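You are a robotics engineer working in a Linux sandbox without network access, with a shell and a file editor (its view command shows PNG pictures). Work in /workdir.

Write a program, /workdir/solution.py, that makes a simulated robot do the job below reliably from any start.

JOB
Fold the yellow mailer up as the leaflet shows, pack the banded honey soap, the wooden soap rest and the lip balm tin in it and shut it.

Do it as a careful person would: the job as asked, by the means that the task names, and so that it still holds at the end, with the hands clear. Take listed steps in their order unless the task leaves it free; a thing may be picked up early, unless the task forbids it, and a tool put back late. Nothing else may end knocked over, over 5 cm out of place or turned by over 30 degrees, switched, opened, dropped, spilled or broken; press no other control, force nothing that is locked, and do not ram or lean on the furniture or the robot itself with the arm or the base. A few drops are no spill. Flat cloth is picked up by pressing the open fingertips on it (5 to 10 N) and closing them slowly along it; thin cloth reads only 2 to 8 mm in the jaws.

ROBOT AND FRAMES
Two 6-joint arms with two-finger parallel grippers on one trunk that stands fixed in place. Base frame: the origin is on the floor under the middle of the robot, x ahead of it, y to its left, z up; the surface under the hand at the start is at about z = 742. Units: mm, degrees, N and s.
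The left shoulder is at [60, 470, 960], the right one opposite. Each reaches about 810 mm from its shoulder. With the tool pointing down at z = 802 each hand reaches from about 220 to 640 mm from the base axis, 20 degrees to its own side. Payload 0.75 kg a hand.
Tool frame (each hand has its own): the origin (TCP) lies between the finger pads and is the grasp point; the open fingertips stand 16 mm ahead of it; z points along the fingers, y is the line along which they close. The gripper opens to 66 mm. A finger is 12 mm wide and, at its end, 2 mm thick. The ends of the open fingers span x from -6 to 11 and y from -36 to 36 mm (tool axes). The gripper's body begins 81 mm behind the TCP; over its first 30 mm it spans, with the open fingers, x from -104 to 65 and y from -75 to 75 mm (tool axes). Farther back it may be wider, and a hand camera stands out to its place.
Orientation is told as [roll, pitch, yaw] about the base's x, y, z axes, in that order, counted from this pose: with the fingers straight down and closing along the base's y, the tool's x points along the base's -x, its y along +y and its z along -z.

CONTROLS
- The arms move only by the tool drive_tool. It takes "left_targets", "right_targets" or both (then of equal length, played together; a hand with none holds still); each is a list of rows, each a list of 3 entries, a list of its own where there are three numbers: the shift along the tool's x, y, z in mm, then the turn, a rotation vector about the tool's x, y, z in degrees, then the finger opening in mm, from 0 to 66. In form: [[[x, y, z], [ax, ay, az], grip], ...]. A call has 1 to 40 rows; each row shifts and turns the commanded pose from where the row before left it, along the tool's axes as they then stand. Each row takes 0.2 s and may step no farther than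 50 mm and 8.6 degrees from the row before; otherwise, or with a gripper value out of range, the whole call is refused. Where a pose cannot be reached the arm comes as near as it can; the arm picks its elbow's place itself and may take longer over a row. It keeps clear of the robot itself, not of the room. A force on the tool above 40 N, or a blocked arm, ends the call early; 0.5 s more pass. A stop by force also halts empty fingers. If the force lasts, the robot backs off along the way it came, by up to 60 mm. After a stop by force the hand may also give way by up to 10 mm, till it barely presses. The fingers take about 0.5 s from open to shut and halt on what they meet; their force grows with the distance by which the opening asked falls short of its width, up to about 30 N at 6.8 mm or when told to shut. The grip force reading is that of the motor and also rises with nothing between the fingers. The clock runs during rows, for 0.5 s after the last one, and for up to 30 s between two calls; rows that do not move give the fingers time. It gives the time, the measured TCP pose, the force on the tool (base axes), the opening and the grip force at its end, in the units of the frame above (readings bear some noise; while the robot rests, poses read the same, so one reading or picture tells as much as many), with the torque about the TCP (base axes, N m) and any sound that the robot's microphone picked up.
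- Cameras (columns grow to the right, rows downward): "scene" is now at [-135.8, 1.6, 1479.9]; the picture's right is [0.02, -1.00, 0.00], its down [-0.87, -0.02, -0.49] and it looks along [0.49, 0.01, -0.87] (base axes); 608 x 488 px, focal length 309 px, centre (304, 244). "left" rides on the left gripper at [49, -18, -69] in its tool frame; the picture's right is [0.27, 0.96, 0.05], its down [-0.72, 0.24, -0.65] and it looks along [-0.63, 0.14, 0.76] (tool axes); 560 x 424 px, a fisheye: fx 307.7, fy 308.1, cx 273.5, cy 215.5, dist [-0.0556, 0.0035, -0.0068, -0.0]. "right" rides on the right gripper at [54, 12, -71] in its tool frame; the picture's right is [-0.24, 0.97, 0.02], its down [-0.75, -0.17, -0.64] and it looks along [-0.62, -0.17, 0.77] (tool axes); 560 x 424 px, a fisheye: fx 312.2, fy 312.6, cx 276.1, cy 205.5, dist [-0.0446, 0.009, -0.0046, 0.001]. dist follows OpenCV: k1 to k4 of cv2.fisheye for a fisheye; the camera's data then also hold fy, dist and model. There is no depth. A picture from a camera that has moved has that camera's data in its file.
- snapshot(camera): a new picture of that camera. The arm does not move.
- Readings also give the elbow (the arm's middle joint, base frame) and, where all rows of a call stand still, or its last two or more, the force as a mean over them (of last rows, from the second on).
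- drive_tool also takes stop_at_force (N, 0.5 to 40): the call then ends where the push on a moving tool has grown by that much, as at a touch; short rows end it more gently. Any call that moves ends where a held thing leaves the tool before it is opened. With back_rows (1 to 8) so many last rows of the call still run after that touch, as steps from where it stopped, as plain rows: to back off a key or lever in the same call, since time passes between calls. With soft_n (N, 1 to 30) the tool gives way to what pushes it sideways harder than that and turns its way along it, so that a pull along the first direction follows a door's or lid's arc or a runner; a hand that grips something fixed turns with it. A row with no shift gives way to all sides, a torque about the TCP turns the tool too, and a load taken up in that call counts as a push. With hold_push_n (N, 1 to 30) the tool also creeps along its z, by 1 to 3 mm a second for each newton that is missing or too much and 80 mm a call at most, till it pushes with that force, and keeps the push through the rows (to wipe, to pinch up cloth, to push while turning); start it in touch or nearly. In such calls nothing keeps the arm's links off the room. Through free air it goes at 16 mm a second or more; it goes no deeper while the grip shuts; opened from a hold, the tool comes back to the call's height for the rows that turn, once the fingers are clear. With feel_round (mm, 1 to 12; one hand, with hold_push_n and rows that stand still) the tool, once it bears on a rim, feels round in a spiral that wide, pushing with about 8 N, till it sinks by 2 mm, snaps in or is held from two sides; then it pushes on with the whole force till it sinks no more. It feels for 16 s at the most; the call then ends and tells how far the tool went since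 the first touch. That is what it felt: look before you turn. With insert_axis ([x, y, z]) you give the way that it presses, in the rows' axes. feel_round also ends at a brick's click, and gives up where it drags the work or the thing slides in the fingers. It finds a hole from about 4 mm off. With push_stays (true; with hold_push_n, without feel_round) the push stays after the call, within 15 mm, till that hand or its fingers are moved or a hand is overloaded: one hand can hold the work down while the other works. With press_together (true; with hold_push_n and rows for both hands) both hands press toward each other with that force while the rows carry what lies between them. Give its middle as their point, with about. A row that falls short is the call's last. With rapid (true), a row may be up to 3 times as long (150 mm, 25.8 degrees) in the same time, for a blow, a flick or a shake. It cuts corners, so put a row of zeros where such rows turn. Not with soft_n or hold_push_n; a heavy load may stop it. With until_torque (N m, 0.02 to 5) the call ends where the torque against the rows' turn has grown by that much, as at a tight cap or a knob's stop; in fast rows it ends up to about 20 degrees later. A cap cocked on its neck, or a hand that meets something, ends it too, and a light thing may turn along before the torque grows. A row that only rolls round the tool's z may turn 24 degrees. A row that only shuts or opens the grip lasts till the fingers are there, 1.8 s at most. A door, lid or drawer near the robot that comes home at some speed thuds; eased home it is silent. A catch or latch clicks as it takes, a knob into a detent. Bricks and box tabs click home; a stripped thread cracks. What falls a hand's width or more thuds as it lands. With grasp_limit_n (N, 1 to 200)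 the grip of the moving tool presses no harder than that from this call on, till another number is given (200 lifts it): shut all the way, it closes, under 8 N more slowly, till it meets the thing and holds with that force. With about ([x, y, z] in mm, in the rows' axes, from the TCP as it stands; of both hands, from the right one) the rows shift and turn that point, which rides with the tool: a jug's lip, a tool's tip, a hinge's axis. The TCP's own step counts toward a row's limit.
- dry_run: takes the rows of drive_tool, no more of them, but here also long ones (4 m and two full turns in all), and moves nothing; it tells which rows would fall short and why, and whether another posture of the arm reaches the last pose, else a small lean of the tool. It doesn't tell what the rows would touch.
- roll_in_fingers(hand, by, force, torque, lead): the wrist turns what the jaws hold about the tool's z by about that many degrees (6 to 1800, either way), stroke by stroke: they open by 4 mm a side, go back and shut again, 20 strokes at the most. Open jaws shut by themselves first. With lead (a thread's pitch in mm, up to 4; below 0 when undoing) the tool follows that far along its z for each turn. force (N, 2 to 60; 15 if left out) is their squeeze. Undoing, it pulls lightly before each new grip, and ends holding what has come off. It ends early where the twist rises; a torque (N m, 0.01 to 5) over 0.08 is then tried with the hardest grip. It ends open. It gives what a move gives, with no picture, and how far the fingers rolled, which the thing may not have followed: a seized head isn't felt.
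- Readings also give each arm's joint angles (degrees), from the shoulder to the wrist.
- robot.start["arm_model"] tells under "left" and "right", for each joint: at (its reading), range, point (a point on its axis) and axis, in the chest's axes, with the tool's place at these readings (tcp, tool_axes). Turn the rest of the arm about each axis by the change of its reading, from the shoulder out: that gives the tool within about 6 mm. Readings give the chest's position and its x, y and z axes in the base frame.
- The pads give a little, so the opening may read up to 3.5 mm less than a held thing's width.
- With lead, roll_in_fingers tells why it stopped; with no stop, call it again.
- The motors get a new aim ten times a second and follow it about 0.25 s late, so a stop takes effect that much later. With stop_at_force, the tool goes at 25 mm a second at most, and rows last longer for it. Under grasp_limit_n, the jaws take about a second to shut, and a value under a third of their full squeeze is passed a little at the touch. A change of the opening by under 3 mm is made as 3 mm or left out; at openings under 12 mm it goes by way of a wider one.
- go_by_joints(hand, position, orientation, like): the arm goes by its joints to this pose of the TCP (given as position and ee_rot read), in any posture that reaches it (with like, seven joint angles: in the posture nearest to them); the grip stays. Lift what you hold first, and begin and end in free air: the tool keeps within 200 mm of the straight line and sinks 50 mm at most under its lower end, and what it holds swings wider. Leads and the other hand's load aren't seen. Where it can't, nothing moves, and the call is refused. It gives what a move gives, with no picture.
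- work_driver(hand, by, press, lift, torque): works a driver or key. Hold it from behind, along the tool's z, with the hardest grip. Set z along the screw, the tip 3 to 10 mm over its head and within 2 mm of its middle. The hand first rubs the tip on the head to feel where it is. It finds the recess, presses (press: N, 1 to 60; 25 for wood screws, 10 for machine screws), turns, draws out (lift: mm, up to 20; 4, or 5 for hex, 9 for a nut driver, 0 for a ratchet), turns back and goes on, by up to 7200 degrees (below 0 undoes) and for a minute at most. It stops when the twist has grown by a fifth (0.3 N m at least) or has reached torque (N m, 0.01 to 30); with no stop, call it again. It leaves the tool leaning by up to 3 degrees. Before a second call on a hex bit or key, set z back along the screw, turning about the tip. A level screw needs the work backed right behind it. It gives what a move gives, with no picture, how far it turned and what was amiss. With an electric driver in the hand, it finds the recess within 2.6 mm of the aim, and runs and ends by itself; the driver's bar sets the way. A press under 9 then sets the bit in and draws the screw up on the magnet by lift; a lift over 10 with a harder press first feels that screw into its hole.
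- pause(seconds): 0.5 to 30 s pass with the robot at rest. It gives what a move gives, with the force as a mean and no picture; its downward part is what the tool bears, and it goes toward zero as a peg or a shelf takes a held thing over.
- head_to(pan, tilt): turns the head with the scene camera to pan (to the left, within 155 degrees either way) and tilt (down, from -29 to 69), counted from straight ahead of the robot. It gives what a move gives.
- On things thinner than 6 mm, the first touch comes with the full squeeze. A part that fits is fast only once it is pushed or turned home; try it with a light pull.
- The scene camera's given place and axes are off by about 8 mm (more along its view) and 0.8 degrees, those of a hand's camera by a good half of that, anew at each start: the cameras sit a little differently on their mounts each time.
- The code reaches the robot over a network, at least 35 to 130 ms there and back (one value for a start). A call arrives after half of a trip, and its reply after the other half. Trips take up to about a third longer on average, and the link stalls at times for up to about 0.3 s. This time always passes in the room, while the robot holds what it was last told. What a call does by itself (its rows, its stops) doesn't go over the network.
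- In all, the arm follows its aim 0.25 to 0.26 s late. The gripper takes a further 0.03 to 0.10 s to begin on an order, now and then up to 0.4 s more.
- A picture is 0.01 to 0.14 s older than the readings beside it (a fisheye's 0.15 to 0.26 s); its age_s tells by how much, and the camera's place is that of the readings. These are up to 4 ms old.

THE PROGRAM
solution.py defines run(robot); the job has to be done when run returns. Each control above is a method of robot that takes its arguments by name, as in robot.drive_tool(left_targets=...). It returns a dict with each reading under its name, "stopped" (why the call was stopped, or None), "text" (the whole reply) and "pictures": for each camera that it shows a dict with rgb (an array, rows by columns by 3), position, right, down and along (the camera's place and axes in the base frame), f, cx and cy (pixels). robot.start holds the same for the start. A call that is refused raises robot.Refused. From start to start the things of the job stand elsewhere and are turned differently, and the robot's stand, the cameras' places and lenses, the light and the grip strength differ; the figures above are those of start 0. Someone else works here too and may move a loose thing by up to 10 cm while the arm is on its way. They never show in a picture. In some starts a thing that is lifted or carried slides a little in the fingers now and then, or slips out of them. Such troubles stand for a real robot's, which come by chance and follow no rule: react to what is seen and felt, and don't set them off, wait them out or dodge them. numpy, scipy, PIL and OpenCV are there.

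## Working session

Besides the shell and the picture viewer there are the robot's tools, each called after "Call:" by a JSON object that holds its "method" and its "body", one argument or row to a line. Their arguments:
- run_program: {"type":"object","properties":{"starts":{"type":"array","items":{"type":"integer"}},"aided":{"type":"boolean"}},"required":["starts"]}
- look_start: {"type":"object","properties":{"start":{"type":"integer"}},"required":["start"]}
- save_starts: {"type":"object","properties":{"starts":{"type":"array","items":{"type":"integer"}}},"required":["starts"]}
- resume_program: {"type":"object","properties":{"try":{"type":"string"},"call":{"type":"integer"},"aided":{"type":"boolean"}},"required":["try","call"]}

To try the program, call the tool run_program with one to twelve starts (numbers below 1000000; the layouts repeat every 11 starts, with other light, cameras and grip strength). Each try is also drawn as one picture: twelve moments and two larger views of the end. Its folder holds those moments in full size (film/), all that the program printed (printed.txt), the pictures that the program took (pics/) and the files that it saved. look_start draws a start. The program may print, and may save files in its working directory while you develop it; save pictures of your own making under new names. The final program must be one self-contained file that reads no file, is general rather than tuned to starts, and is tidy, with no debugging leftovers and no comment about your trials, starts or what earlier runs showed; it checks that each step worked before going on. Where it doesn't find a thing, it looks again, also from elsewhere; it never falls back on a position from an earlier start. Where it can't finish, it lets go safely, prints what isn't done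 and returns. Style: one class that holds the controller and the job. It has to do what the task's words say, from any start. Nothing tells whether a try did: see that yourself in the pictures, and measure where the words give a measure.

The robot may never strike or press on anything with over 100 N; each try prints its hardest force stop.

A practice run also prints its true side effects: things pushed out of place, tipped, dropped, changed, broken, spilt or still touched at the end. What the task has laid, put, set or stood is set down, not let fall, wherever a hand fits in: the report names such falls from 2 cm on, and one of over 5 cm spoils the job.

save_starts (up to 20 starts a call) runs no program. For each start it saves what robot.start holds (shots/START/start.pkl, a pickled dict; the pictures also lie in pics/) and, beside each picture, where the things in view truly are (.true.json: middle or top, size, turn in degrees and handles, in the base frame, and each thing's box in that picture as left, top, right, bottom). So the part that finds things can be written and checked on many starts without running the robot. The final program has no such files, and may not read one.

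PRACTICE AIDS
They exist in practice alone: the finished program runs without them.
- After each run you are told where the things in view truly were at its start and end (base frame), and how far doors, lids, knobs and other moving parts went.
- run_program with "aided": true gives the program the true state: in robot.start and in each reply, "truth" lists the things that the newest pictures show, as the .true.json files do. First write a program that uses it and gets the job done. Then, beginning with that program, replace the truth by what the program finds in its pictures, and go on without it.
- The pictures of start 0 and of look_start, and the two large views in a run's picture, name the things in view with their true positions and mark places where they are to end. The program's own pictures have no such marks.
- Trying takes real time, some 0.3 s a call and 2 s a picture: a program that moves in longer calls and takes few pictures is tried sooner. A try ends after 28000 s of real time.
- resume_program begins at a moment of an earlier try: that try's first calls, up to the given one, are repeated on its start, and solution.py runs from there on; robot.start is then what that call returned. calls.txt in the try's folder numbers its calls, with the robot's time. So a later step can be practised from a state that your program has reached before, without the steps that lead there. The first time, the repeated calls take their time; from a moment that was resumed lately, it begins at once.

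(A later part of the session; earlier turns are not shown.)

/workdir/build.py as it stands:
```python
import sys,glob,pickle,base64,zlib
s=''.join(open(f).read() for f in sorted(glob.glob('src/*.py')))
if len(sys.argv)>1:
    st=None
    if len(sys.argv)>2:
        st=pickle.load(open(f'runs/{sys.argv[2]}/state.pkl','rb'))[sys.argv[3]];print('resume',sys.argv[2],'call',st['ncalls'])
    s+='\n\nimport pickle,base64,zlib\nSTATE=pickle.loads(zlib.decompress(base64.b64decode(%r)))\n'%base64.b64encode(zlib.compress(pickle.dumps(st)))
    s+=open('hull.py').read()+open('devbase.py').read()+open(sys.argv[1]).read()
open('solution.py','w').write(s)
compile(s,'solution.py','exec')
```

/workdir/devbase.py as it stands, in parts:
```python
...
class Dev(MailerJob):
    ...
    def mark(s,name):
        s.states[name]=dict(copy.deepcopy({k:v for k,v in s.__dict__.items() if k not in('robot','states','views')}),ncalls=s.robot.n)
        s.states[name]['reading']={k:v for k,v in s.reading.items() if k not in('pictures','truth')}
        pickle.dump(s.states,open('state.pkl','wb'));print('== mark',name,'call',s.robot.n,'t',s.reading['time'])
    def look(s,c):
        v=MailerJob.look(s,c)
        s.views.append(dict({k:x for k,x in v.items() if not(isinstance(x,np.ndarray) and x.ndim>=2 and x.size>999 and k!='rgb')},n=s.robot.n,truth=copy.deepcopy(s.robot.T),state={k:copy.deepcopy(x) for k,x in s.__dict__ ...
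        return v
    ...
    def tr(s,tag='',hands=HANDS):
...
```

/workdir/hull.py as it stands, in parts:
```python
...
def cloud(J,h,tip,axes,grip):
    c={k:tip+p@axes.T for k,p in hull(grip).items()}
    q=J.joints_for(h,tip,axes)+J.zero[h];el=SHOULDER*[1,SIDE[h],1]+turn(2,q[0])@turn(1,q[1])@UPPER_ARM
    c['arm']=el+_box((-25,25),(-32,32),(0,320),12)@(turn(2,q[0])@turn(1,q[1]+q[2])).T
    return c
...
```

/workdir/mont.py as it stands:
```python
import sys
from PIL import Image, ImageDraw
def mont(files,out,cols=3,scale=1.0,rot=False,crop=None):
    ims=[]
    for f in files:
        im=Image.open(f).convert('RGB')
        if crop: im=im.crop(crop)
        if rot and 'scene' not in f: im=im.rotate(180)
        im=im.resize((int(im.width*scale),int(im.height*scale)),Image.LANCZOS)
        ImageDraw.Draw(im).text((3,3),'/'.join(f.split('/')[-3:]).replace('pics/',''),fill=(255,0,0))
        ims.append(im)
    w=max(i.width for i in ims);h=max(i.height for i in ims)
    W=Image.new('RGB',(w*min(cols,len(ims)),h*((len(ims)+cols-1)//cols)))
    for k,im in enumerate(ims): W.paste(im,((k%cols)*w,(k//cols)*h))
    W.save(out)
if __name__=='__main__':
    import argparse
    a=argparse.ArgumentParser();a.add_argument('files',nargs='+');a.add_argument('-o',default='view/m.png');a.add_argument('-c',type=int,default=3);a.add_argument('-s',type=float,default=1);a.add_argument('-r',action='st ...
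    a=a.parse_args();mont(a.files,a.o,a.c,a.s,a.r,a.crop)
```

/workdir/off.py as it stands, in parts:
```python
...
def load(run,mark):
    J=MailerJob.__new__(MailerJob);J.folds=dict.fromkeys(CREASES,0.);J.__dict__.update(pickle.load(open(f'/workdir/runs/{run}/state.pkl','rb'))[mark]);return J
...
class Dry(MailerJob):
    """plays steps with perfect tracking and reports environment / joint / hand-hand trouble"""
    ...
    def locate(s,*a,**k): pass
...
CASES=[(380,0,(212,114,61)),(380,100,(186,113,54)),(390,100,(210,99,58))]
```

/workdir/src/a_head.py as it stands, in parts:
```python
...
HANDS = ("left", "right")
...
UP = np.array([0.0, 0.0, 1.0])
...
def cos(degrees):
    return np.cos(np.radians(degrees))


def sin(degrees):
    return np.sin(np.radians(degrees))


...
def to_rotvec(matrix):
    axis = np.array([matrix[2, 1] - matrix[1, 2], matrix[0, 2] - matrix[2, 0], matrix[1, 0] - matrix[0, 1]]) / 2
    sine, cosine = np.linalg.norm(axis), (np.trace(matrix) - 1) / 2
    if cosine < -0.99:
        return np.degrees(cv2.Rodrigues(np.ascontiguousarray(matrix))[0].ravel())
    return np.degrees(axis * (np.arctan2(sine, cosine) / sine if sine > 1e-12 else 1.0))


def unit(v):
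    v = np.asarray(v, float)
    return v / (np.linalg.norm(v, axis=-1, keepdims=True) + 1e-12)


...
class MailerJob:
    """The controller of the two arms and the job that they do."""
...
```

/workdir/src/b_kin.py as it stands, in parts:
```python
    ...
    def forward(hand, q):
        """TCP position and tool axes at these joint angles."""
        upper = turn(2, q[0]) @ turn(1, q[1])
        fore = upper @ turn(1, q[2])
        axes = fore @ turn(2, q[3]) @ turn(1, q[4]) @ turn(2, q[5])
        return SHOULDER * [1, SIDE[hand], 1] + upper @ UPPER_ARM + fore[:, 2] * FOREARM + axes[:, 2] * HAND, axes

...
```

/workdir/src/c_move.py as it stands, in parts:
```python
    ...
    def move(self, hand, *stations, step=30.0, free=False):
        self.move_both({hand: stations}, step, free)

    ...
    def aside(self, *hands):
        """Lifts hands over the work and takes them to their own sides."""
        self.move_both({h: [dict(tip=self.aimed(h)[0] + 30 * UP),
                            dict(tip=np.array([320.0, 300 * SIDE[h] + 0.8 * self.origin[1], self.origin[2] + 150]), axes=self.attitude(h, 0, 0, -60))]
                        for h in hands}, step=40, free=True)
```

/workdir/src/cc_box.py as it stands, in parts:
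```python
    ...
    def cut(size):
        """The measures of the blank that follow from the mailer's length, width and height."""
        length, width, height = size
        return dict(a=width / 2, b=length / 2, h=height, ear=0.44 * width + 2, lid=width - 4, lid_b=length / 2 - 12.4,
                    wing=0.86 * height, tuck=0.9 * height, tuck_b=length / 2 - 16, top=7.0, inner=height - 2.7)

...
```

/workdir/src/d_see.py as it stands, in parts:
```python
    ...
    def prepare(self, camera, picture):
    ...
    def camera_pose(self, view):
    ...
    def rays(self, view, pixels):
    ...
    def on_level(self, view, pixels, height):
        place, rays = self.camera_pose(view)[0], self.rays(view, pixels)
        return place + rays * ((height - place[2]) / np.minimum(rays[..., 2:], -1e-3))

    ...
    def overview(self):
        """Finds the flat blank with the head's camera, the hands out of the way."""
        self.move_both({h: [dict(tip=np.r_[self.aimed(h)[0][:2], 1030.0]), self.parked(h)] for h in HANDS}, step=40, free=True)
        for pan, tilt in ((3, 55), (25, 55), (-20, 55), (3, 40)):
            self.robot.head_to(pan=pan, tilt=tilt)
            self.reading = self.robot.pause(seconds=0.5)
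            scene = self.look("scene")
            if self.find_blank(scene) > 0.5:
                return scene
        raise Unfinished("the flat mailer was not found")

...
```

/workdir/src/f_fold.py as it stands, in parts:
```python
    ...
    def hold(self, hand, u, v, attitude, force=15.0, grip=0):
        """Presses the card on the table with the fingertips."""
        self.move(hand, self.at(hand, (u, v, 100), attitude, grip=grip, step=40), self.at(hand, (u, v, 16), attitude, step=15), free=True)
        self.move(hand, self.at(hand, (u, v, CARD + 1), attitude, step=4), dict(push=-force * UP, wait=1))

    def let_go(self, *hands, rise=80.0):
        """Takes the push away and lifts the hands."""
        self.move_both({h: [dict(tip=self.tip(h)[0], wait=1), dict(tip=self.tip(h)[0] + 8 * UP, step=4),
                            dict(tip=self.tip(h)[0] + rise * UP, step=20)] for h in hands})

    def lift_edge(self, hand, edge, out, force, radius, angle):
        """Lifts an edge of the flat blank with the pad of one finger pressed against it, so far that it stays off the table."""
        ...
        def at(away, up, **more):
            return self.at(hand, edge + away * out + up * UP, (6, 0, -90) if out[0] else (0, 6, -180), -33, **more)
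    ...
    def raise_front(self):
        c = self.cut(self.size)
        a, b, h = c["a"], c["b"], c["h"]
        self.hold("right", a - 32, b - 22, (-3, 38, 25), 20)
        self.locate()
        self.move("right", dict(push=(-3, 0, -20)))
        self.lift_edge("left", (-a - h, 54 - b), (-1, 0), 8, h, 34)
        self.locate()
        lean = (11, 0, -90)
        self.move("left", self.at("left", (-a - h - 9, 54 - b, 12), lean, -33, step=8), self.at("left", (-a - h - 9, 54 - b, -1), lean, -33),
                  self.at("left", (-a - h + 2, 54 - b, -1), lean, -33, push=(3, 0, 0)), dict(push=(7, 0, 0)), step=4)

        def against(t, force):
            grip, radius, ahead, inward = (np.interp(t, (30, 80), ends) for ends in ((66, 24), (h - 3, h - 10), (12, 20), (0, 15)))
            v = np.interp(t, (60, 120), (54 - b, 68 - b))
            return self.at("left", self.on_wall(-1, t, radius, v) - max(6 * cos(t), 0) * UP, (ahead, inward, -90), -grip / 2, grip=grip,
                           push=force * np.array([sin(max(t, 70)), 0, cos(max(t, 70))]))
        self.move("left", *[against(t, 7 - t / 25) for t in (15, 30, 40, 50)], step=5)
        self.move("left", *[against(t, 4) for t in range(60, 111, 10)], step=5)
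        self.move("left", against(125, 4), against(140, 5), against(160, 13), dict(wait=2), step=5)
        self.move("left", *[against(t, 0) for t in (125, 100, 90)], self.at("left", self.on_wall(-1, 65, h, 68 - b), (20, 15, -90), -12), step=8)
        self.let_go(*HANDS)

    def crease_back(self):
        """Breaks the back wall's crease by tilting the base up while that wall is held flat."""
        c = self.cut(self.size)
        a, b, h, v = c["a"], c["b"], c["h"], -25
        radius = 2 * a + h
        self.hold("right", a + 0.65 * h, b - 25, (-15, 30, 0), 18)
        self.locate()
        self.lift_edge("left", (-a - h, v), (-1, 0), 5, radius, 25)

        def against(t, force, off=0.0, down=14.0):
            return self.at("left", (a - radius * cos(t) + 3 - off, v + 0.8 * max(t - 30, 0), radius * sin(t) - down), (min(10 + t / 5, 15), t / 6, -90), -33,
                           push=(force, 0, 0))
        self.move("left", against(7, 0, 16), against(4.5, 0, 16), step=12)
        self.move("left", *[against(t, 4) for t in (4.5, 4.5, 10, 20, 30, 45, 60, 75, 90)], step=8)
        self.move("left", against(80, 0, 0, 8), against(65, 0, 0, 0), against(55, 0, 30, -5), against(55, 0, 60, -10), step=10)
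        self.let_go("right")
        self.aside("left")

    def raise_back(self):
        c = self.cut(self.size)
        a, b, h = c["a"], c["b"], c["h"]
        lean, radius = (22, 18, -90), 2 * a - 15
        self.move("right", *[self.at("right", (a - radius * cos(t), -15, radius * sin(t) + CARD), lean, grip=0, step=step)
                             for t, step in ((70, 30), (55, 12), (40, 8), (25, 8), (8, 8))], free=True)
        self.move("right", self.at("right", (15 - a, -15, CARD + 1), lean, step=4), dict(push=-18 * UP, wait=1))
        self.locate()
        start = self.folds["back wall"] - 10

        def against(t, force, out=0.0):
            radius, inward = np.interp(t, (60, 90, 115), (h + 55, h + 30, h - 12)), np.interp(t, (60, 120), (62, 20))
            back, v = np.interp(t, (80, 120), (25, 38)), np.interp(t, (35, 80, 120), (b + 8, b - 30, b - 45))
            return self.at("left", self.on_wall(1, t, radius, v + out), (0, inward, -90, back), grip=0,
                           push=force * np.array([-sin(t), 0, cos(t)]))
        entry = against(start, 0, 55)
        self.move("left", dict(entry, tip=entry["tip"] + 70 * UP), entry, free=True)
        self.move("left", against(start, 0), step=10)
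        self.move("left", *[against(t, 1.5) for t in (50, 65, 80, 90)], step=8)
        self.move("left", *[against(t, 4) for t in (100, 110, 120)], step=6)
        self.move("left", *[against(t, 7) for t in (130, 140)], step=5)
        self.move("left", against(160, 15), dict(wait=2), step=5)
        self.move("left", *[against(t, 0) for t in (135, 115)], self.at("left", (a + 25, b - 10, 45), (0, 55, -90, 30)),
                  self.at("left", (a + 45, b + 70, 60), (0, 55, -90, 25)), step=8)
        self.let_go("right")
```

View /workdir/start0/pics/000_scene.png

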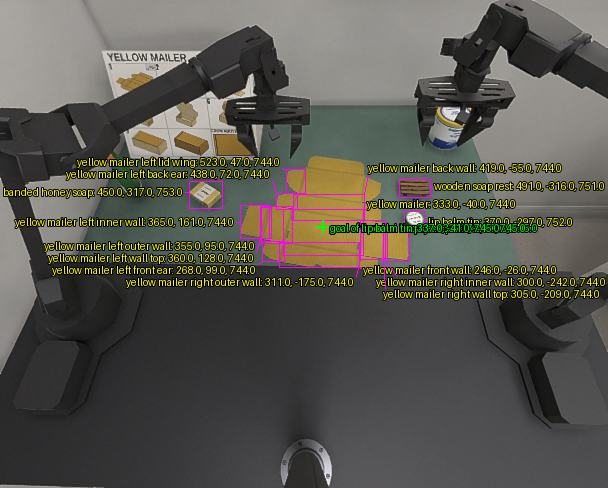

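View /workdir/runs/031_start0/film.png

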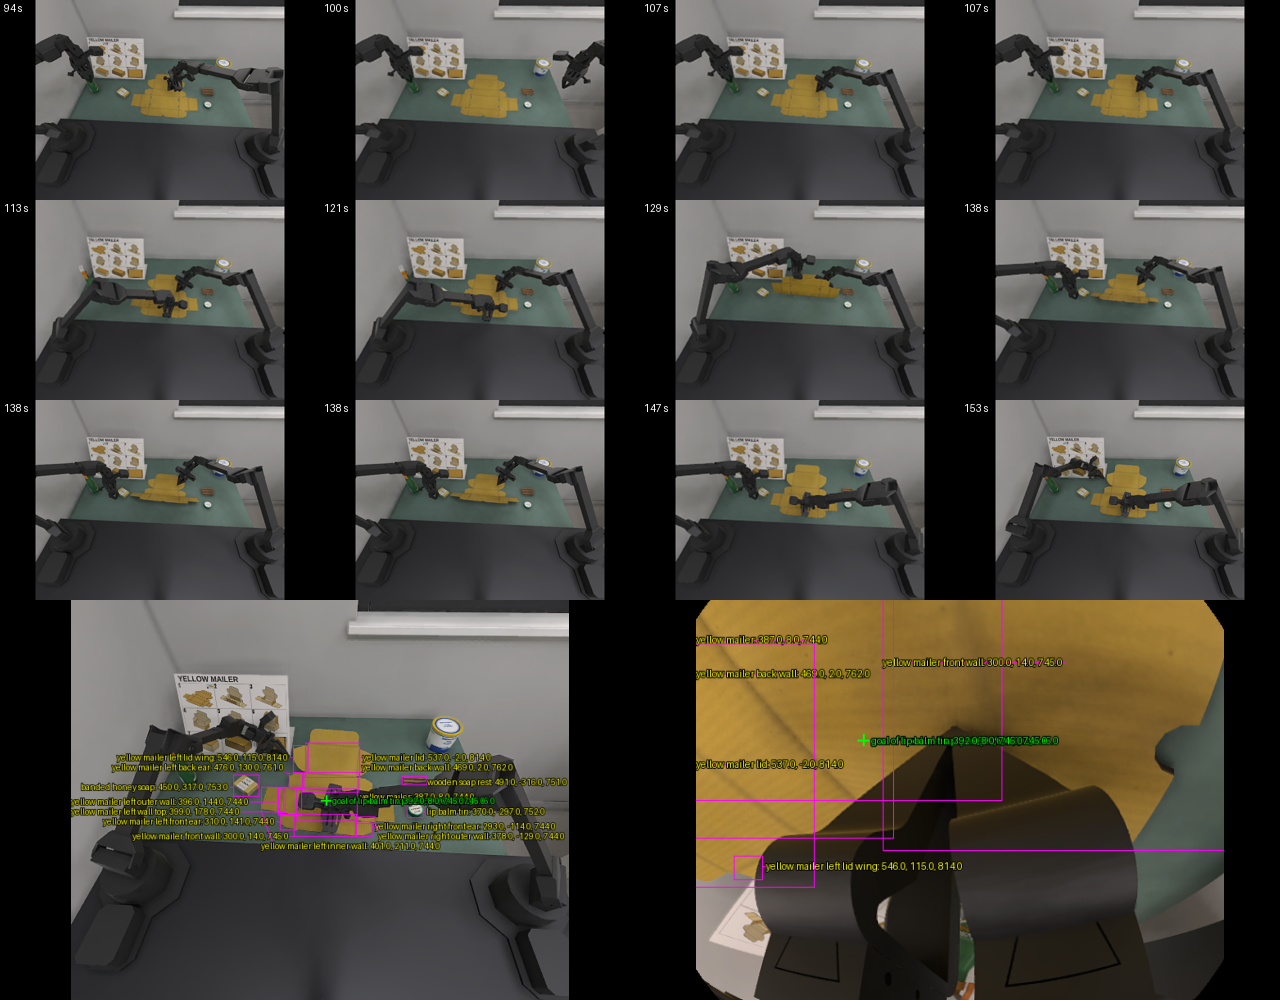

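```bash
cd /workdir && tail -5 runs/031_start0/calls.txt | cut -c1-300; cat runs/030_start0/printed.txt | sed 's/  */ /g' | cut -c1-260 | head -50
```

```text
55 137.8 s drive_tool
56 137.9 s snapshot
57 145.1 s drive_tool
58 146.8 s drive_tool
59 152.9 s drive_tool
46 hold: R[ 98 -78 5] m[2 2 1] F[-2 -3 24] g0 <fp-0/bw 1,fm-0/bw 1> 
48 lift_edge: L[-84 -23 2] m[0 2 0] F[-8 5 2] g66 <fp0/base 3,fm3/fw -1> 
49 lift_edge: L[-69 -24 76] m[-2 1 -2] F[-4 2 -1] g66 <> box[ 4 0 22] y0 t22 bw=22 fw=6
50 lift_edge: L[-99 -25 80] m[-1 0 -3] F[ 2 -4 -1] g66 <> box[-1 0 2] y0 t3 bw=2 fw=0
51 ease_back: L[-99 -25 6] m[ 0 -1 0] F[-1 3 0] g66 <> box[-1 0 2] y0 t3 
52 ease_back: L[ 97 29 171] m[5 5 1] F[-5 3 -1] g66 <rail90/tf -1,fp60/lid 2,fp78/tf -1> box[60 2 57] y-2 t91 bw=91 fw=4
53 ease_back: L[-69 -3 161] m[-1 1 -1] F[ 2 -4 1] g66 <> box[15 3 37] y-2 t40 bw=40 fw=1
56 aside: L[-82 293 153] m[-1 -3 3] F[ 2 0 -1] g66 <> R[ 99 -77 81] m[ 0 0 -4] F[ 1 0 -2] g0 <> box[16 4 37] y-2 t40 
== mark creased call 56 t 137.8
58 aise_back: R[-40 13 4] m[ 2 -2 0] F[-2 -2 24] g0 <fp-0/base -1,fm-0/base -0> box[1 4 0] y-2 t0 bw=37
60 aise_back: L[166 123 48] m[ 4 9 -4] F[-3 4 1] g0 <fm39/llw -1> bw=39 llw=2
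61 aise_back: L[60 80 88] m[ 2 5 -5] F[ 4 -1 -1] g0 <fm9/lid 1,fm48/llw 0> bw=92 llw=10 lid=4
62 aise_back: L[39 80 45] m[6 4 0] F[3 2 6] g0 <rail90/llw -1,fp-0/bw 1,fm-0/bw -0,fm18/lbe 3> bw=119 llw=5 lid=-2
63 aise_back: L[35 80 43] m[15 5 9] F[13 -3 8] g0 <rail90/llw -1,fp-0/bw 1,fm0/bw 0> bw=125 llw=12 lid=-12
64 aise_back: L[34 82 31] m[23 7 12] F[17 -1 24] g0 <rail90/llw -1,fp-0/bw 1,fm0/bw 0> bw=137 lbe=-5 llw=20 lid=-33
65 aise_back: L[ 90 177 64] m[-2 1 -6] F[ 4 -2 -2] g0 <> box[0 0 0] y1 t0 bw=68 lbe=-1 llw=6
68 aside: L[-84 295 153] m[3 1 3] F[ 2 -1 0] g0 <> R[ -51 -302 153] m[-1 3 3] F[ 3 1 -1] g0 <> lid=-10
== mark back call 68 t 178.4
70 hold: R[ 32 -83 10] m[7 1 6] F[-1 -2 28] g0 <rail90/rlw 3,fp3/base -1,fp9/bw -1,fp48/rbe -1,fp6/row 3,fp66/rlw -1,fm6/base -1,fm6/bw -1,fm12/rbe -1,fm6/row -1> box[-14 21 12] y-7 t13 bw=60 rbe=-5 row=3
71 ise_front: R[ 59 -98 10] m[7 2 6] F[ 3 -3 32] g0 <fp3/base -1,fp9/bw -1,fp24/rbe -1,fp6/row 2,fp66/rlw -1,fm6/base -1,fm6/bw -0,fm21/rbe -1,fm9/row -1> box[ 1 0 13] y0 t13 
73 lift_edge: L[-83 -51 2] m[1 1 0] F[-11 2 6] g66 <fp-0/base 1,fm6/fw -1> box[-1 0 2] y0 t2 bw=49 row=1
74 lift_edge: L[-79 -52 34] m[-6 0 -3] F[-11 6 0] g66 <> box[ 1 0 13] y0 t13 bw=59 row=3
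75 lift_edge: L[-96 -51 39] m[ 1 1 -4] F[ 2 -3 -1] g66 <> box[ 1 0 14] y0 t14 
76 ise_front: L[-80 -50 6] m[4 2 0] F[-8 2 3] g66 <fm9/fw -1> box[-1 0 5] y0 t5 bw=52
77 ise_front: L[-60 -48 48] m[11 3 2] F[ 0 -4 -2] g50 <> box[ 6 0 26] y0 t27 bw=73 row=6
78 ise_front: L[-35 -48 58] m[-5 -8 4] F[-7 0 5] g24 <> box[11 1 33] y0 t35 bw=82 fw=15 low=2
 !! 79 drive_tool ['stopped in row 12 (left hand): the force on the tool passed its limit at 43 N (the readings are from after the stop); the commanded pose is now the measured one']
79 HINDERED raise_front: L[-36 -47 8] m[0 0 0] F[-3 3 6] g28 <fp-0/base 2,fm6/base -1,fm45/fw -1> R[ 60 -100 10] m[10 0 6] F[2 1 4] g0 <d405116/rlw -1,fp-0/base 2,fp12/bw -1,fp51/rbe -1,fm0/base 1,fm-0/bw -1,fm12/rbe -1> box[4 0 6] y-1 t6 bw=52 fw=60 row=2
 apart (60, 'rail', 'rail')
EXC Hindered('a hand was stopped on its way') [('move_both', 'try: MailerJob.move_both(s,st,step,free)'), ('move_both', 'self.send({hand: self.plan(hand, path, step) for h'), ('send', 'r=MailerJob.send(s,plans);s.last=list(plans)'), ('send', 'raise Hindered("a
. 
```

```bash
cd /workdir && ls shots shots/0 shots/0/pics; python3 mont.py $(for i in 0 1 2 3 4 5 6 7 8 9 10; do ls shots/$i/pics/*scene.png; done) -c 3 -s 0.85 --crop 0 0 608 300; cat > t.py <<'E'
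from off import *
J=load('030_start0','creased')
st=pickle.load(open('shots/0/start.pkl','rb'))
v=J.prepare('scene',st['pictures']['scene'])
print(J.on_level(v,[[262,178],[110,178]],742))
L=pickle.load(open('runs/031_start0/log.pkl','rb'))
J.origin[:2]+=[1,4];J.yaw-=2
s=J.at('left',(160,164,60),(0,62,-90,25))
for k,P in cloud(J,'left',s['tip'],s['axes'],0).items(): print(k,P[P[:,0].argmax()],P[P[:,2].argmin()])
E
python3 t.py
```

```text
shots:
0
1
10
11
12
13
14
15
16
17
18
19
2
3
4
5
6
7
8
9

shots/0:
pics
start.pkl

shots/0/pics:
000_left.json
000_left.png
000_left.true.json
000_right.json
000_right.png
000_right.true.json
000_scene.json
000_scene.png
000_scene.true.json
[[529.5 152.4 742. ]
 [520.2 632.7 742. ]]
rail [670.7 246.7 848.9] [645.6 244.8 793.3]
motor [649.8 336.9 928.7] [602.5 272.4 831. ]
d405 [659.7 233.  957.5] [617.8 251.6 886.7]
cam [594.5 274.6 808.2] [582.7 267.7 782.7]
fp [614.6 224.3 851.1] [561.4 162.3 797.4]
fm [586.3 225.7 863.8] [560.  162.4 798. ]
arm [650.1 369.9 913. ] [615.  312.2 867.9]
```

View /workdir/view/m.png

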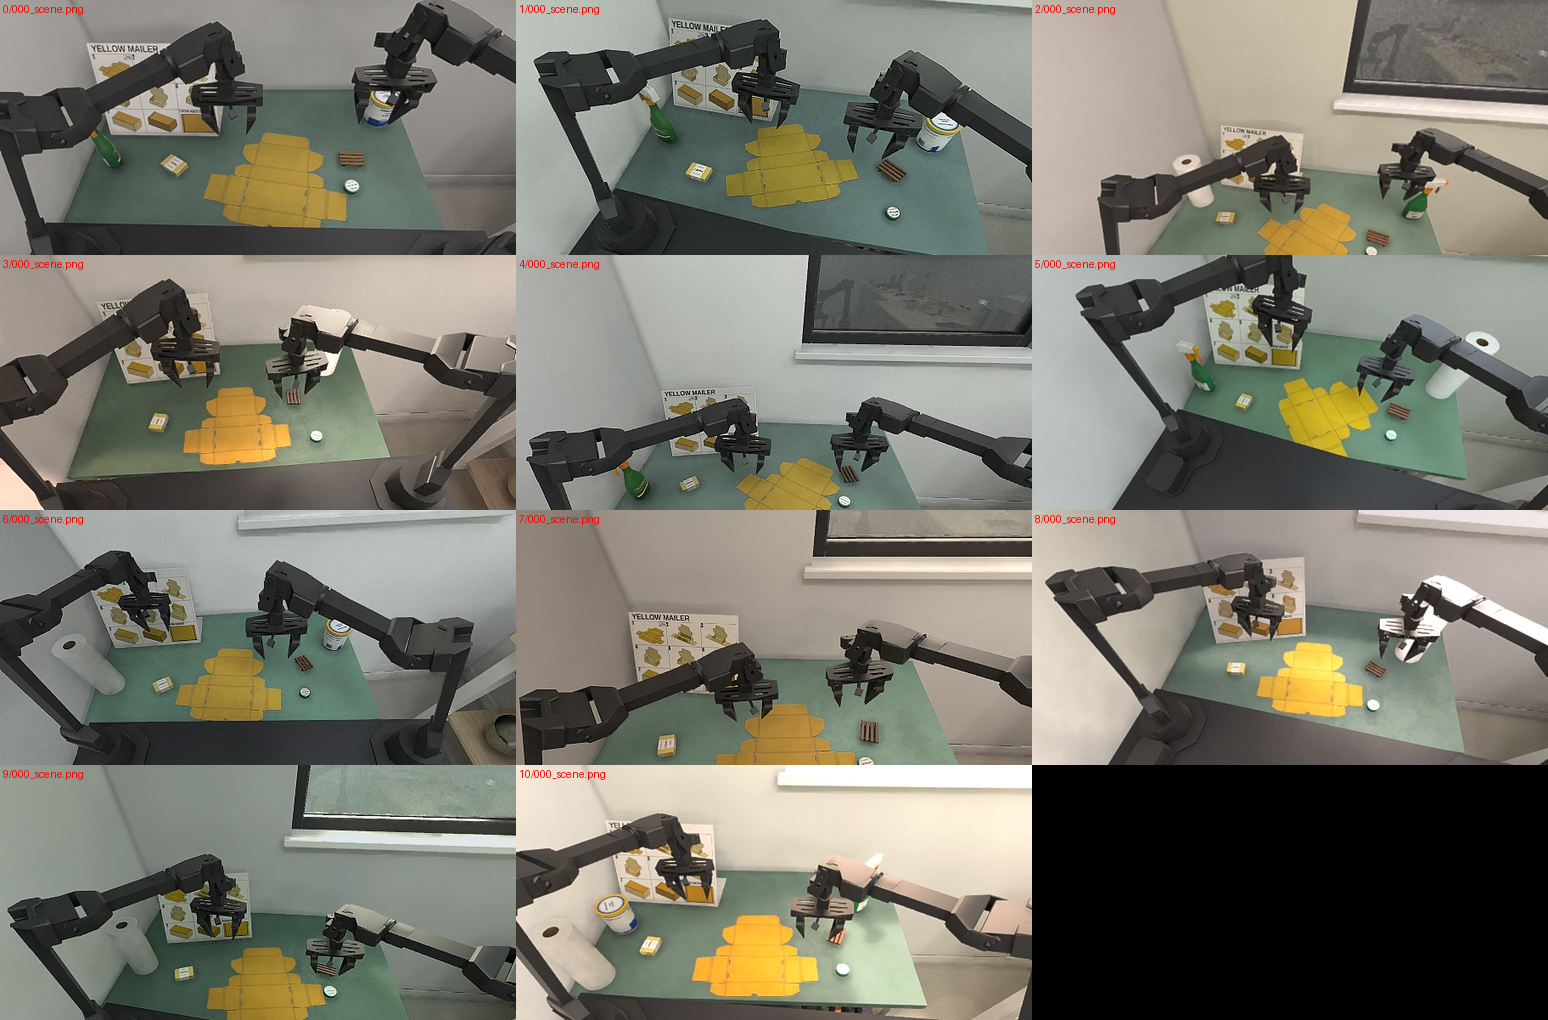

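```bash
cd /workdir && cat > t.py <<'E'
from off import *
# bottom-right, bottom-left, top-right in the montage
P={0:[(219,135),(108,134),(212,43)],1:[(778,122),(673,106),(775,30)],2:[(1304,190),(1222,185),(1303,133)],3:[(220,377),(127,382),(208,294)],4:[(757,453),(672,456),(754,387)],5:[(1300,369),(1215,363),(1305,283)],6:[(200,643),(113,648),(187,568)],7:[(738,694),(638,694),(739,616)],8:[(1305,636),(1215,644),(1303,558)],9:[(251,939),(168,942),(248,874)],10:[(719,906),(621,906),(712,822)]}
for k,p in P.items():
    st=pickle.load(open(f'shots/{k}/start.pkl','rb'));J=MailerJob(type('R',(),dict(start=st)))
    v=J.prepare('scene',st['pictures']['scene'])
    px=(np.array(p)-[(k%3)*516,(k//3)*255])/.85
    B=J.on_level(v,px[:2],742);c=J.camera_pose(v)[0];r=J.rays(v,px[2]);d=unit(B[1]-B[0])
    T=c+r*((B[0]-c)@d)/(r@d)
    import json;tr={t['name']:t for t in json.load(open(f'shots/{k}/pics/000_scene.true.json'))} if 0 else None
    print(k,B[0,:2].round(),B[1,:2].round(),T.round())
E
python3 t.py; head -c 600 shots/0/pics/000_scene.true.json
```

```text
0 [596. 168.] [592. 594.] [ 735.  169. 1006.]
1 [673. 236.] [646. 681.] [ 614.  233. 1107.]
2 [709. -17.] [722. 430.] [ -35.    5. 1453.]
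3 [689. 105.] [691. 526.] [ 793.  104. 1030.]
4 [677. 150.] [626. 559.] [ 847.  171. 1000.]
5 [622. 225.] [526. 641.] [ 648.  231. 1078.]
6 [657. 296.] [622. 723.] [831. 311. 995.]
7 [651.  97.] [674. 495.] [916.  82. 929.]
8 [619. 130.] [476. 516.] [764. 184. 988.]
9 [682. 211.] [581. 613.] [1243.  352.  787.]
10 [640. 309.] [603. 718.] [814. 325. 992.]
{"time_s": 0.0, "things": [{"name": "yellow mailer", "centre": [333.0, -40.0, 744.0], "size": [212.0, 114.0, 3.0], "yaw": -99.0, "tilt": 0, "foot_top_z": [742.0, 745.0], "box": [283, 209, 363, 255]}, {"name": "banded honey soap", "centre": [450.0, 317.0, 753.0], "size": [79.0, 55.0, 22.0], "yaw": 56.0, "tilt": 0, "foot_top_z": [742.0, 765.0], "box": [189, 181, 222, 208]}, {"name": "yellow mailer inside", "top": [337.0, -41.0, 745.0], "size": [167.0, 87.0], "yaw": -99.0}, {"name": "wooden soap rest", "centre": [491.0, -316.0, 751.0], "size": [86.0, 57.0, 17.0], "yaw": 89.0, "tilt": 0, "foot_top
```

```bash
cd /workdir
cat > e2.py <<'E'

def experiment(J):
    J.raise_front();J.aside(*HANDS);J.look('scene');J.locate();J.tr('end');J.mark('front')
E
python3 build.py e2.py 030_start0 back
```

```text
resume 030_start0 call 68
```

Call:
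{"method": "resume_program", "body": {
  "try": "030_start0",
  "call": 68,
  "aided": true
}}

```text
start 0: the program ran to its end; ended at 202 s after 9 calls; force stops 1, the hardest at 40 N; side effects: gift is still touched; gift front is still touched; picture: runs/032_start0/film.png
truly, at the start (base frame, mm): yellow mailer middle [333.0, -40.0, 744.0], turned -99.0 degrees; banded honey soap middle [450.0, 317.0, 753.0], turned 56.0 degrees; yellow mailer inside top [337.0, -41.0, 745.0], turned -99.0 degrees; wooden soap rest middle [491.0, -316.0, 751.0], turned 89.0 degrees; lip balm tin middle [370.0, -297.0, 752.0], turned -73.0 degrees; yellow mailer left outer wall middle [355.0, 95.0, 744.0], turned to -0.0 degrees (shut 90.0, open 0.0); yellow mailer left wall top middle [360.0, 128.0, 744.0], turned to 0.0 degrees (shut 90.0, open 0.0); yellow mailer left front ear middle [268.0, 99.0, 744.0], turned to -0.0 degrees (shut 90.0, open 0.0); yellow mailer left inner wall middle [365.0, 161.0, 744.0], turned to 0.0 degrees (shut 90.0, open 0.0); yellow mailer left back ear middle [438.0, 72.0, 744.0], turned to 0.0 degrees (shut 90.0, open 0.0); yellow mailer front wall middle [246.0, -26.0, 744.0], turned to 0.0 degrees (shut 90.0, open 0.0); yellow mailer back wall middle [419.0, -55.0, 744.0], turned to -0.0 degrees (shut 90.0, open 0.0); yellow mailer right inner wall middle [300.0, -242.0, 744.0], turned to 0.0 degrees (shut 90.0, open 0.0); yellow mailer right wall top middle [305.0, -209.0, 744.0], turned to 0.0 degrees (shut 90.0, open 0.0); yellow mailer right outer wall middle [311.0, -175.0, 744.0], turned to 0.0 degrees (shut 90.0, open 0.0); yellow mailer left lid wing middle [523.0, 47.0, 744.0], turned to 0.0 degrees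 (shut 90.0, open 0.0)
truly, at the end (base frame, mm): yellow mailer middle [393.0, 9.0, 750.0], turned -93.0 degrees; banded honey soap middle [450.0, 317.0, 753.0], turned 56.0 degrees; yellow mailer inside top [398.0, 8.0, 751.0], turned -93.0 degrees; wooden soap rest middle [491.0, -316.0, 751.0], turned 89.0 degrees; lip balm tin middle [370.0, -297.0, 752.0], turned -73.0 degrees; yellow mailer right outer wall middle [385.0, -128.0, 750.0], turned to 1.4 degrees (shut 90.0, open 0.0); yellow mailer front wall middle [310.0, 14.0, 770.0], turned to 23.9 degrees (shut 90.0, open 0.0); yellow mailer right back ear middle [458.0, -123.0, 768.0], turned to -1.2 degrees (shut 90.0, open 0.0); yellow mailer right front ear middle [304.0, -114.0, 769.0], turned to -0.0 degrees (shut 90.0, open 0.0); yellow mailer right wall top middle [383.0, -162.0, 751.0], turned to 0.1 degrees (shut 90.0, open 0.0); yellow mailer back wall middle [466.0, 4.0, 770.0], turned to 63.8 degrees (shut 90.0, open 0.0); yellow mailer right inner wall middle [381.0, -195.0, 752.0], turned to -0.0 degrees (shut 90.0, open 0.0); yellow mailer right lid wing middle [513.0, -116.0, 837.0], turned to 0.2 degrees (shut 90.0, open 0.0); yellow mailer lid middle [520.0, 1.0, 837.0], turned to -11.1 degrees (shut 90.0, open 0.0); yellow mailer left front ear middle [319.0, 141.0, 770.0], turned to -0.0 degrees (shut 90.0, open 0.0); yellow mailer left outer wall middle [401.0, 145.0, 750.0], turned to 0.0 degrees (shut 90.0, open 0.0)
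truly, parts that move: yellow mailer left outer wall turns from 90 (shut) to 0 (open) degrees: -0 at the start, -0 to 0.1 on the way, 0 at the end; yellow mailer left wall top turns from 90 (shut) to 0 (open) degrees: 0 at the start, 0 to 0.1 on the way, 0 at the end; yellow mailer left front ear turns from 90 (shut) to 0 (open) degrees: -0 at the start, -0 to -0 on the way, -0 at the end; yellow mailer left inner wall turns from 90 (shut) to 0 (open) degrees: 0 at the start, 0 to 0 on the way, -0 at the end; yellow mailer left back ear turns from 90 (shut) to 0 (open) degrees: 0 at the start, -4.6 to 0 on the way, -1.2 at the end; yellow mailer front wall turns from 90 (shut) to 0 (open) degrees: 0 at the start, 0 to 30 on the way, 23.9 at the end; yellow mailer back wall turns from 90 (shut) to 0 (open) degrees: -0 at the start, -0 to 137 on the way, 63.8 at the end; yellow mailer right inner wall turns from 90 (shut) to 0 (open) degrees: 0 at the start, 0 to 0 on the way, -0 at the end
```

```bash
cd /workdir && ./p
```

```text
## /workdir/runs/032_start0
70 hold: R[25 -83 5] m[0 0 1] F[-7 -10 32] g0 <fp0/base 1,fm-0/base -0> bw=68 lid=-10
71 ise_front: R[24 -84 5] m[0 0 1] F[-3 -10 30] g0 <fp-0/base 1,fm0/base -0> 
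73 lift_edge: L[-83 -51 3] m[0 1 0] F[-11 6 4] g66 <fp-0/base 3,fm3/fw -1> 
74 lift_edge: L[-75 -50 32] m[-2 2 -6] F[-9 3 -2] g66 <fm3/fw -1> box[1 0 0] y-1 t0 fw=30
75 lift_edge: L[-96 -51 39] m[2 0 -4] F[2 -4 -1] g66 <> box[1 0 0] y-1 t0 fw=9
76 ise_front: L[-80 -49 5] m[4 2 0] F[-8 3 4] g66 <fm12/fw -1> 
 !! 77 drive_tool ['stopped in row 10 (right hand): the force on the tool passed its limit at 40 N (the readings are from after the stop); the commanded pose is now the measured one']
77 HINDERED raise_front: L[-76 -51 34] m[0 0 0] F[-2 3 0] g49 <fm3/fw -1> R[28 -81 9] m[3 3 5] F[2 1 2] g0 <fp-0/base -1,fm-0/base -1> box[5 1 6] y1 t6 bw=64 fw=24
 apart (35, 'fp', 'cam')
EXC Hindered('a hand was stopped on its way') [('move_both', 'try: MailerJob.move_both(s,st,step,free)'), ('move_both', 'self.send({hand: self.plan(hand, path, step) for h'), ('send', 'r=MailerJob.send(s,plans);s.last=list(plans)'), ('send', 'raise Hindered("a
. 
```

```bash
cd /workdir && cat > t.py <<'E'
from off import *
J=load('030_start0','back')
L=pickle.load(open('runs/032_start0/log.pkl','rb'))
def full(h,q):
    R=J.forward(h,q)[1];p=J.forward(h,q)[0]
    Jp=np.degrees([(J.forward(h,q+d)[0]-p)/.01 for d in .01*np.eye(6)]).T/1000
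    ax=np.array([to_rotvec(J.forward(h,q+d)[1]@R.T) for d in np.eye(6)]).T
    return np.vstack([Jp,ax])
for h,c,a,q,F,M,d,p in L:
    if h=='right':
        A=full(h,q);print(q,'e',np.array2string(c-q,precision=2),F,'tau',np.array2string(-A.T@np.r_[F,M],precision=2),d,p)
print(np.linalg.inv(A.T)[:3]);print(J.sag)
E
python3 t.py
```

```text
[36.3 40.2 98.4 61.4 35.2 14.5] e [ 0.14  0.38  0.09  1.1  -0.39 -0.89] [-1.5, -1.7, 1.4] tau [-0.01  0.25 -0.51  0.08 -0.35 -0.01] [ 1.  1. -1.  1. -1. -1.] [0. 0. 0.]
[36.2 41.7 98.2 63.9 34.9 11.7] e [ 0.12  3.07  1.48 -0.15 -1.02 -0.86] [-7.9, -9.1, 31.6] tau [ 0.09 13.58  3.7  -1.11 -2.55 -0.  ] [ 1.  1. -1.  1. -1. -1.] [  0.   0. -20.]
[36.2 41.7 98.2 63.8 35.  11.6] e [ 1.22  3.18  1.78 -0.17 -0.76 -0.85] [-4.0, -9.8, 30.3] tau [ 1.88 13.48  4.42 -1.07 -1.62 -0.02] [ 1.  1. -1.  1. -1. -1.] [ -3.   0. -20.]
[[-1.3  1.7 -3.9 -3.2  1.7  2.7]
 [ 1.8  1.2 -2.8 -1.4 -0.4  3.4]
 [-0.  -2.5  0.5 -2.6  0.9  3.2]]
{'left': array([-0. ,  0.3, -0.1,  0.4, -0. , -0.2]), 'right': array([ 0.2, -0.3,  0.4, -0. , -0.3,  0.1])}
```

```bash
cd /workdir && cp src/f_fold.py f_fold_old.txt && python3 - <<'E'
s=open('src/f_fold.py').read()
i=s.index('    def crease_back(self):')
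s=s[:i]+'''    def raise_back(self):
        """Folds the back wall's crease right over: the base is turned over onto the lid, then the whole is set upright."""
        c = self.cut(self.size)
        a, b, h = c["a"], c["b"], c["h"]
        radius = 2 * a + h
        self.hold("right", a + 0.65 * h, b - 25, (-15, 30, 0), 15)
        self.locate()
        self.lift_edge("left", (-a - h, -25), (-1, 0), 5, radius, 25)

        def against(t, force, off=0.0):
            ahead, inward, v, down, grip = (np.interp(t, (30, 90), ends) for ends in ((12, 2), (4, 38), (-25, 50), (14, 28), (66, 20)))
            return self.at("left", (a - radius * cos(t) + 3 - off, v, radius * sin(t) - down), (ahead, inward, -90), -grip / 2,
                           grip=grip, push=(force, 0, 0))

        def pinched(tilt, wall, shift, force, **more):
            point = (a + shift - 2 * a * cos(tilt) - (h - 30) * cos(wall), 50, 2 * a * sin(tilt) + (h - 30) * sin(wall) + 2)
            return self.at("left", point, (0, 38, -90, wall - 90), push=-force * UP, **more)
        self.move("left", against(7, 0, 16), against(4.5, 0, 16), step=12)
        self.move("left", *[against(t, 4) for t in (4.5, 4.5, 10, 20, 30)], *[against(t, 2) for t in range(40, 91, 10)], step=8)
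        self.move("left", pinched(92, 92, 0, 0, grip=8, wait=1), dict(grip=0, wait=2), dict(push=-4 * UP))
        self.move("right", dict(push=0 * UP, wait=1), self.at("right", (a + h, b, 30), (-5, 35, 0), step=10),
                  self.at("right", (a + h, b + 130, 150), (-5, 20, -20)))
        self.move("left", pinched(105, 95, 0, 5), pinched(118, 100, 0, 5), step=8)
        self.move("left", pinched(130, 110, -5, 4), pinched(140, 120, -30, 3), step=8)
        self.move("left", pinched(150, 130, -60, 3), step=8)
        self.move("left", pinched(163, 140, -80, 5, wait=2), step=8)
        self.locate()
        self.move("left", pinched(140, 125, -80, 0), pinched(115, 110, -70, 0), pinched(90, 90, -50, 0), step=10)
        self.move("left", pinched(75, 85, -45, 4), pinched(60, 85, -35, 4), pinched(45, 85, -25, 3), step=8)
        self.move("left", pinched(20, 90, -10, 3), pinched(0, 95, 0, 3), pinched(0, 105, 0, 4), step=8)
        self.move("left", pinched(0, 80, 0, 2), dict(grip=40, wait=1))
        self.let_go("left")
'''
s=s.replace('''        self.locate()
        self.move("left", pinched(140, 125''','''        self.look("scene")
        self.move("left", pinched(140, 125''')
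open('src/f_fold.py','w').write(s)
E
cat > t.py <<'E'
from off import *
for c in CASES:
    D=Dry(*c,show=c==CASES[0]);D.look=lambda c:0;D.raise_back();D.show=False;D.aside(*HANDS)
E
python3 t.py | cut -c1-200
cat > e2.py <<'E'

def experiment(J):
    J.raise_back();J.aside(*HANDS);J.look('scene');J.locate();J.tr('end');J.mark('back')
E
python3 build.py e2.py 022_start0 survey
```

```text
## 380 0 (212, 114, 61)
hold 2 23 {} (array([ 97., -81.,  16.]), array([31., 58., 60., 38., 65., 14.]), '')
hold 3 5 {} (array([ 97., -81.,   4.]), array([31., 59., 60., 38., 64., 13.]), 'fp-0/bw 0,fm-0/bw -1')
lift_edge 6 14 {} (array([-93., -25.,  15.]), array([-68.,  51.,  66.,   6.,  61.,  19.]), '')
lift_edge 7 10 {} (array([-83., -25.,   2.]), array([-67.,  53.,  64.,   6.,  60.,  20.]), 'fp-0/base 3,fm3/fw -1')
lift_edge 8 17 {} (array([-67., -25.,  77.]), array([-65.,  48.,  60.,   6.,  70.,  23.]), '')
lift_edge 11 4 {} (array([-97., -25.,  82.]), array([-68.,  45.,  65.,   6.,  68.,  20.]), '')
raise_back 17 7 {} (array([-98., -25.,   7.]), array([-70.,  48.,  75.,  13.,  50.,  12.]), '')
raise_back 18 38 {} (array([ 70.,  50., 147.]), array([-37.,  32.,  84., -41.,  46.,  78.]), '')
raise_back 19 6 {} (array([ 62.,  50., 147.]), array([-37.,  33.,  82., -42.,  50.,  76.]), '')
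raise_back 20 13 {} (array([ 118., -236.,  150.]), array([19., 31., 79., 22., 70., -8.]), '')
raise_back 22 8 {} (array([116.,  50., 133.]), array([-32.,  47.,  59., -41.,  65.,  70.]), '')
raise_back 23 7 {} (array([130.,  50., 102.]), array([-29.,  62.,  39., -46.,  79.,  58.]), '')
raise_back 24 4 {} (array([116.,  50.,  83.]), array([-28.,  65.,  39., -50.,  82.,  54.]), '')
raise_back 25 6 {} (array([110.,  50.,  55.]), array([-28.,  66.,  45., -55.,  78.,  53.]), '')
raise_back 27 16 {} (array([  7.,  50., 147.]), array([-41.,  25.,  96., -45.,  41.,  78.]), '')
raise_back 28 10 {} (array([-51.,  50., 113.]), array([-49.,  21., 111., -55.,  26.,  89.]), '')
raise_back 29 13 {} (array([-49.,  50.,  32.]), array([-43.,  38., 101., -63.,  41.,  92.]), '')
raise_back 30 43 {'l jump': -158} (array([-62.,  50.,  33.]), array([-52.,  31., 116.,  79., -16., -42.]), '')
let_go 2 44 {'l jump': -168} (array([-62.,  50., 113.]), array([-52.,  19., 115., -59.,  19.,  94.]), '')
## 380 100 (186, 113, 54)
raise_back 30 42 {'l jump': -156}
let_go 2 46 {'l jump': -168}
## 390 100 (210, 99, 58)
raise_back 30 43 {'l jump': -158}
let_go 2 46 {'l jump': -168}
resume 022_start0 call 44
```

```bash
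cd /workdir && sed -i 's/pinched(0, 80, 0, 2)/pinched(0, 90, 0, 2)/' src/f_fold.py && python3 build.py e2.py 022_start0 survey
```

```text
resume 022_start0 call 44
```

Call:
{"method": "resume_program", "body": {
  "try": "022_start0",
  "call": 44,
  "aided": true
}}

```text
start 0: the program ran to its end; ended at 150 s after 18 calls; force stops 1, the hardest at 40 N; side effects: gift front is still touched; picture: runs/033_start0/film.png
truly, at the start (base frame, mm): yellow mailer middle [333.0, -40.0, 744.0], turned -99.0 degrees; banded honey soap middle [450.0, 317.0, 753.0], turned 56.0 degrees; yellow mailer inside top [337.0, -41.0, 745.0], turned -99.0 degrees; wooden soap rest middle [491.0, -316.0, 751.0], turned 89.0 degrees; lip balm tin middle [370.0, -297.0, 752.0], turned -73.0 degrees; yellow mailer left outer wall middle [355.0, 95.0, 744.0], turned to -0.0 degrees (shut 90.0, open 0.0); yellow mailer left wall top middle [360.0, 128.0, 744.0], turned to 0.0 degrees (shut 90.0, open 0.0); yellow mailer left front ear middle [268.0, 99.0, 744.0], turned to -0.0 degrees (shut 90.0, open 0.0); yellow mailer left inner wall middle [365.0, 161.0, 744.0], turned to 0.0 degrees (shut 90.0, open 0.0); yellow mailer left back ear middle [438.0, 72.0, 744.0], turned to 0.0 degrees (shut 90.0, open 0.0); yellow mailer front wall middle [246.0, -26.0, 744.0], turned to 0.0 degrees (shut 90.0, open 0.0); yellow mailer back wall middle [419.0, -55.0, 744.0], turned to -0.0 degrees (shut 90.0, open 0.0); yellow mailer right inner wall middle [300.0, -242.0, 744.0], turned to 0.0 degrees (shut 90.0, open 0.0); yellow mailer right wall top middle [305.0, -209.0, 744.0], turned to 0.0 degrees (shut 90.0, open 0.0); yellow mailer right outer wall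 middle [311.0, -175.0, 744.0], turned to 0.0 degrees (shut 90.0, open 0.0); yellow mailer left lid wing middle [523.0, 47.0, 744.0], turned to 0.0 degrees (shut 90.0, open 0.0)
truly, at the end (base frame, mm): yellow mailer middle [367.0, 7.0, 799.0], turned -92.0 degrees; banded honey soap middle [450.0, 317.0, 753.0], turned 56.0 degrees; yellow mailer inside top [369.0, 7.0, 795.0], turned -92.0 degrees; wooden soap rest middle [491.0, -316.0, 751.0], turned 89.0 degrees; lip balm tin middle [370.0, -297.0, 752.0], turned -73.0 degrees; yellow mailer front wall middle [348.0, 8.0, 885.0], turned to 6.2 degrees (shut 90.0, open 0.0); yellow mailer left front ear middle [352.0, 135.0, 883.0], turned to 0.0 degrees (shut 90.0, open 0.0); yellow mailer left outer wall middle [372.0, 144.0, 799.0], turned to 1.3 degrees (shut 90.0, open 0.0); yellow mailer left wall top middle [374.0, 178.0, 800.0], turned to 0.1 degrees (shut 90.0, open 0.0); yellow mailer back wall middle [412.0, 6.0, 744.0], turned to 75.4 degrees (shut 90.0, open 0.0); yellow mailer right inner wall middle [360.0, -197.0, 799.0], turned to -0.0 degrees (shut 90.0, open 0.0); yellow mailer right front ear middle [344.0, -120.0, 883.0], turned to 0.0 degrees (shut 90.0, open 0.0); yellow mailer left inner wall middle [375.0, 211.0, 800.0], turned to -0.0 degrees (shut 90.0, open 0.0); yellow mailer left back ear middle [414.0, 134.0, 744.0], turned to 0.1 degrees (shut 90.0, open 0.0); yellow mailer right wall top middle [361.0, -163.0, 799.0], turned to 0.1 degrees (shut 90.0, open 0.0); yellow mailer right outer wall middle [362.0, -129.0, 799.0], turned to 0.1 degrees (shut 90.0, open 0.0)
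truly, parts that move: yellow mailer left outer wall turns from 90 (shut) to 0 (open) degrees: -0 at the start, -4.2 to 1.3 on the way, 1.3 at the end; yellow mailer left wall top turns from 90 (shut) to 0 (open) degrees: 0 at the start, 0 to 0.1 on the way, 0.1 at the end; yellow mailer left front ear turns from 90 (shut) to 0 (open) degrees: -0 at the start, -0 to -0 on the way, 0 at the end; yellow mailer left inner wall turns from 90 (shut) to 0 (open) degrees: 0 at the start, 0 to 0 on the way, -0 at the end; yellow mailer left back ear turns from 90 (shut) to 0 (open) degrees: 0 at the start, -0.1 to 0.1 on the way, 0.1 at the end; yellow mailer front wall turns from 90 (shut) to 0 (open) degrees: 0 at the start, -18 to 8.6 on the way, 6.2 at the end; yellow mailer back wall turns from 90 (shut) to 0 (open) degrees: -0 at the start, -0 to 139.1 on the way, 75.4 at the end; yellow mailer right inner wall turns from 90 (shut) to 0 (open) degrees: 0 at the start, 0 to 0 on the way, -0 at the end
```

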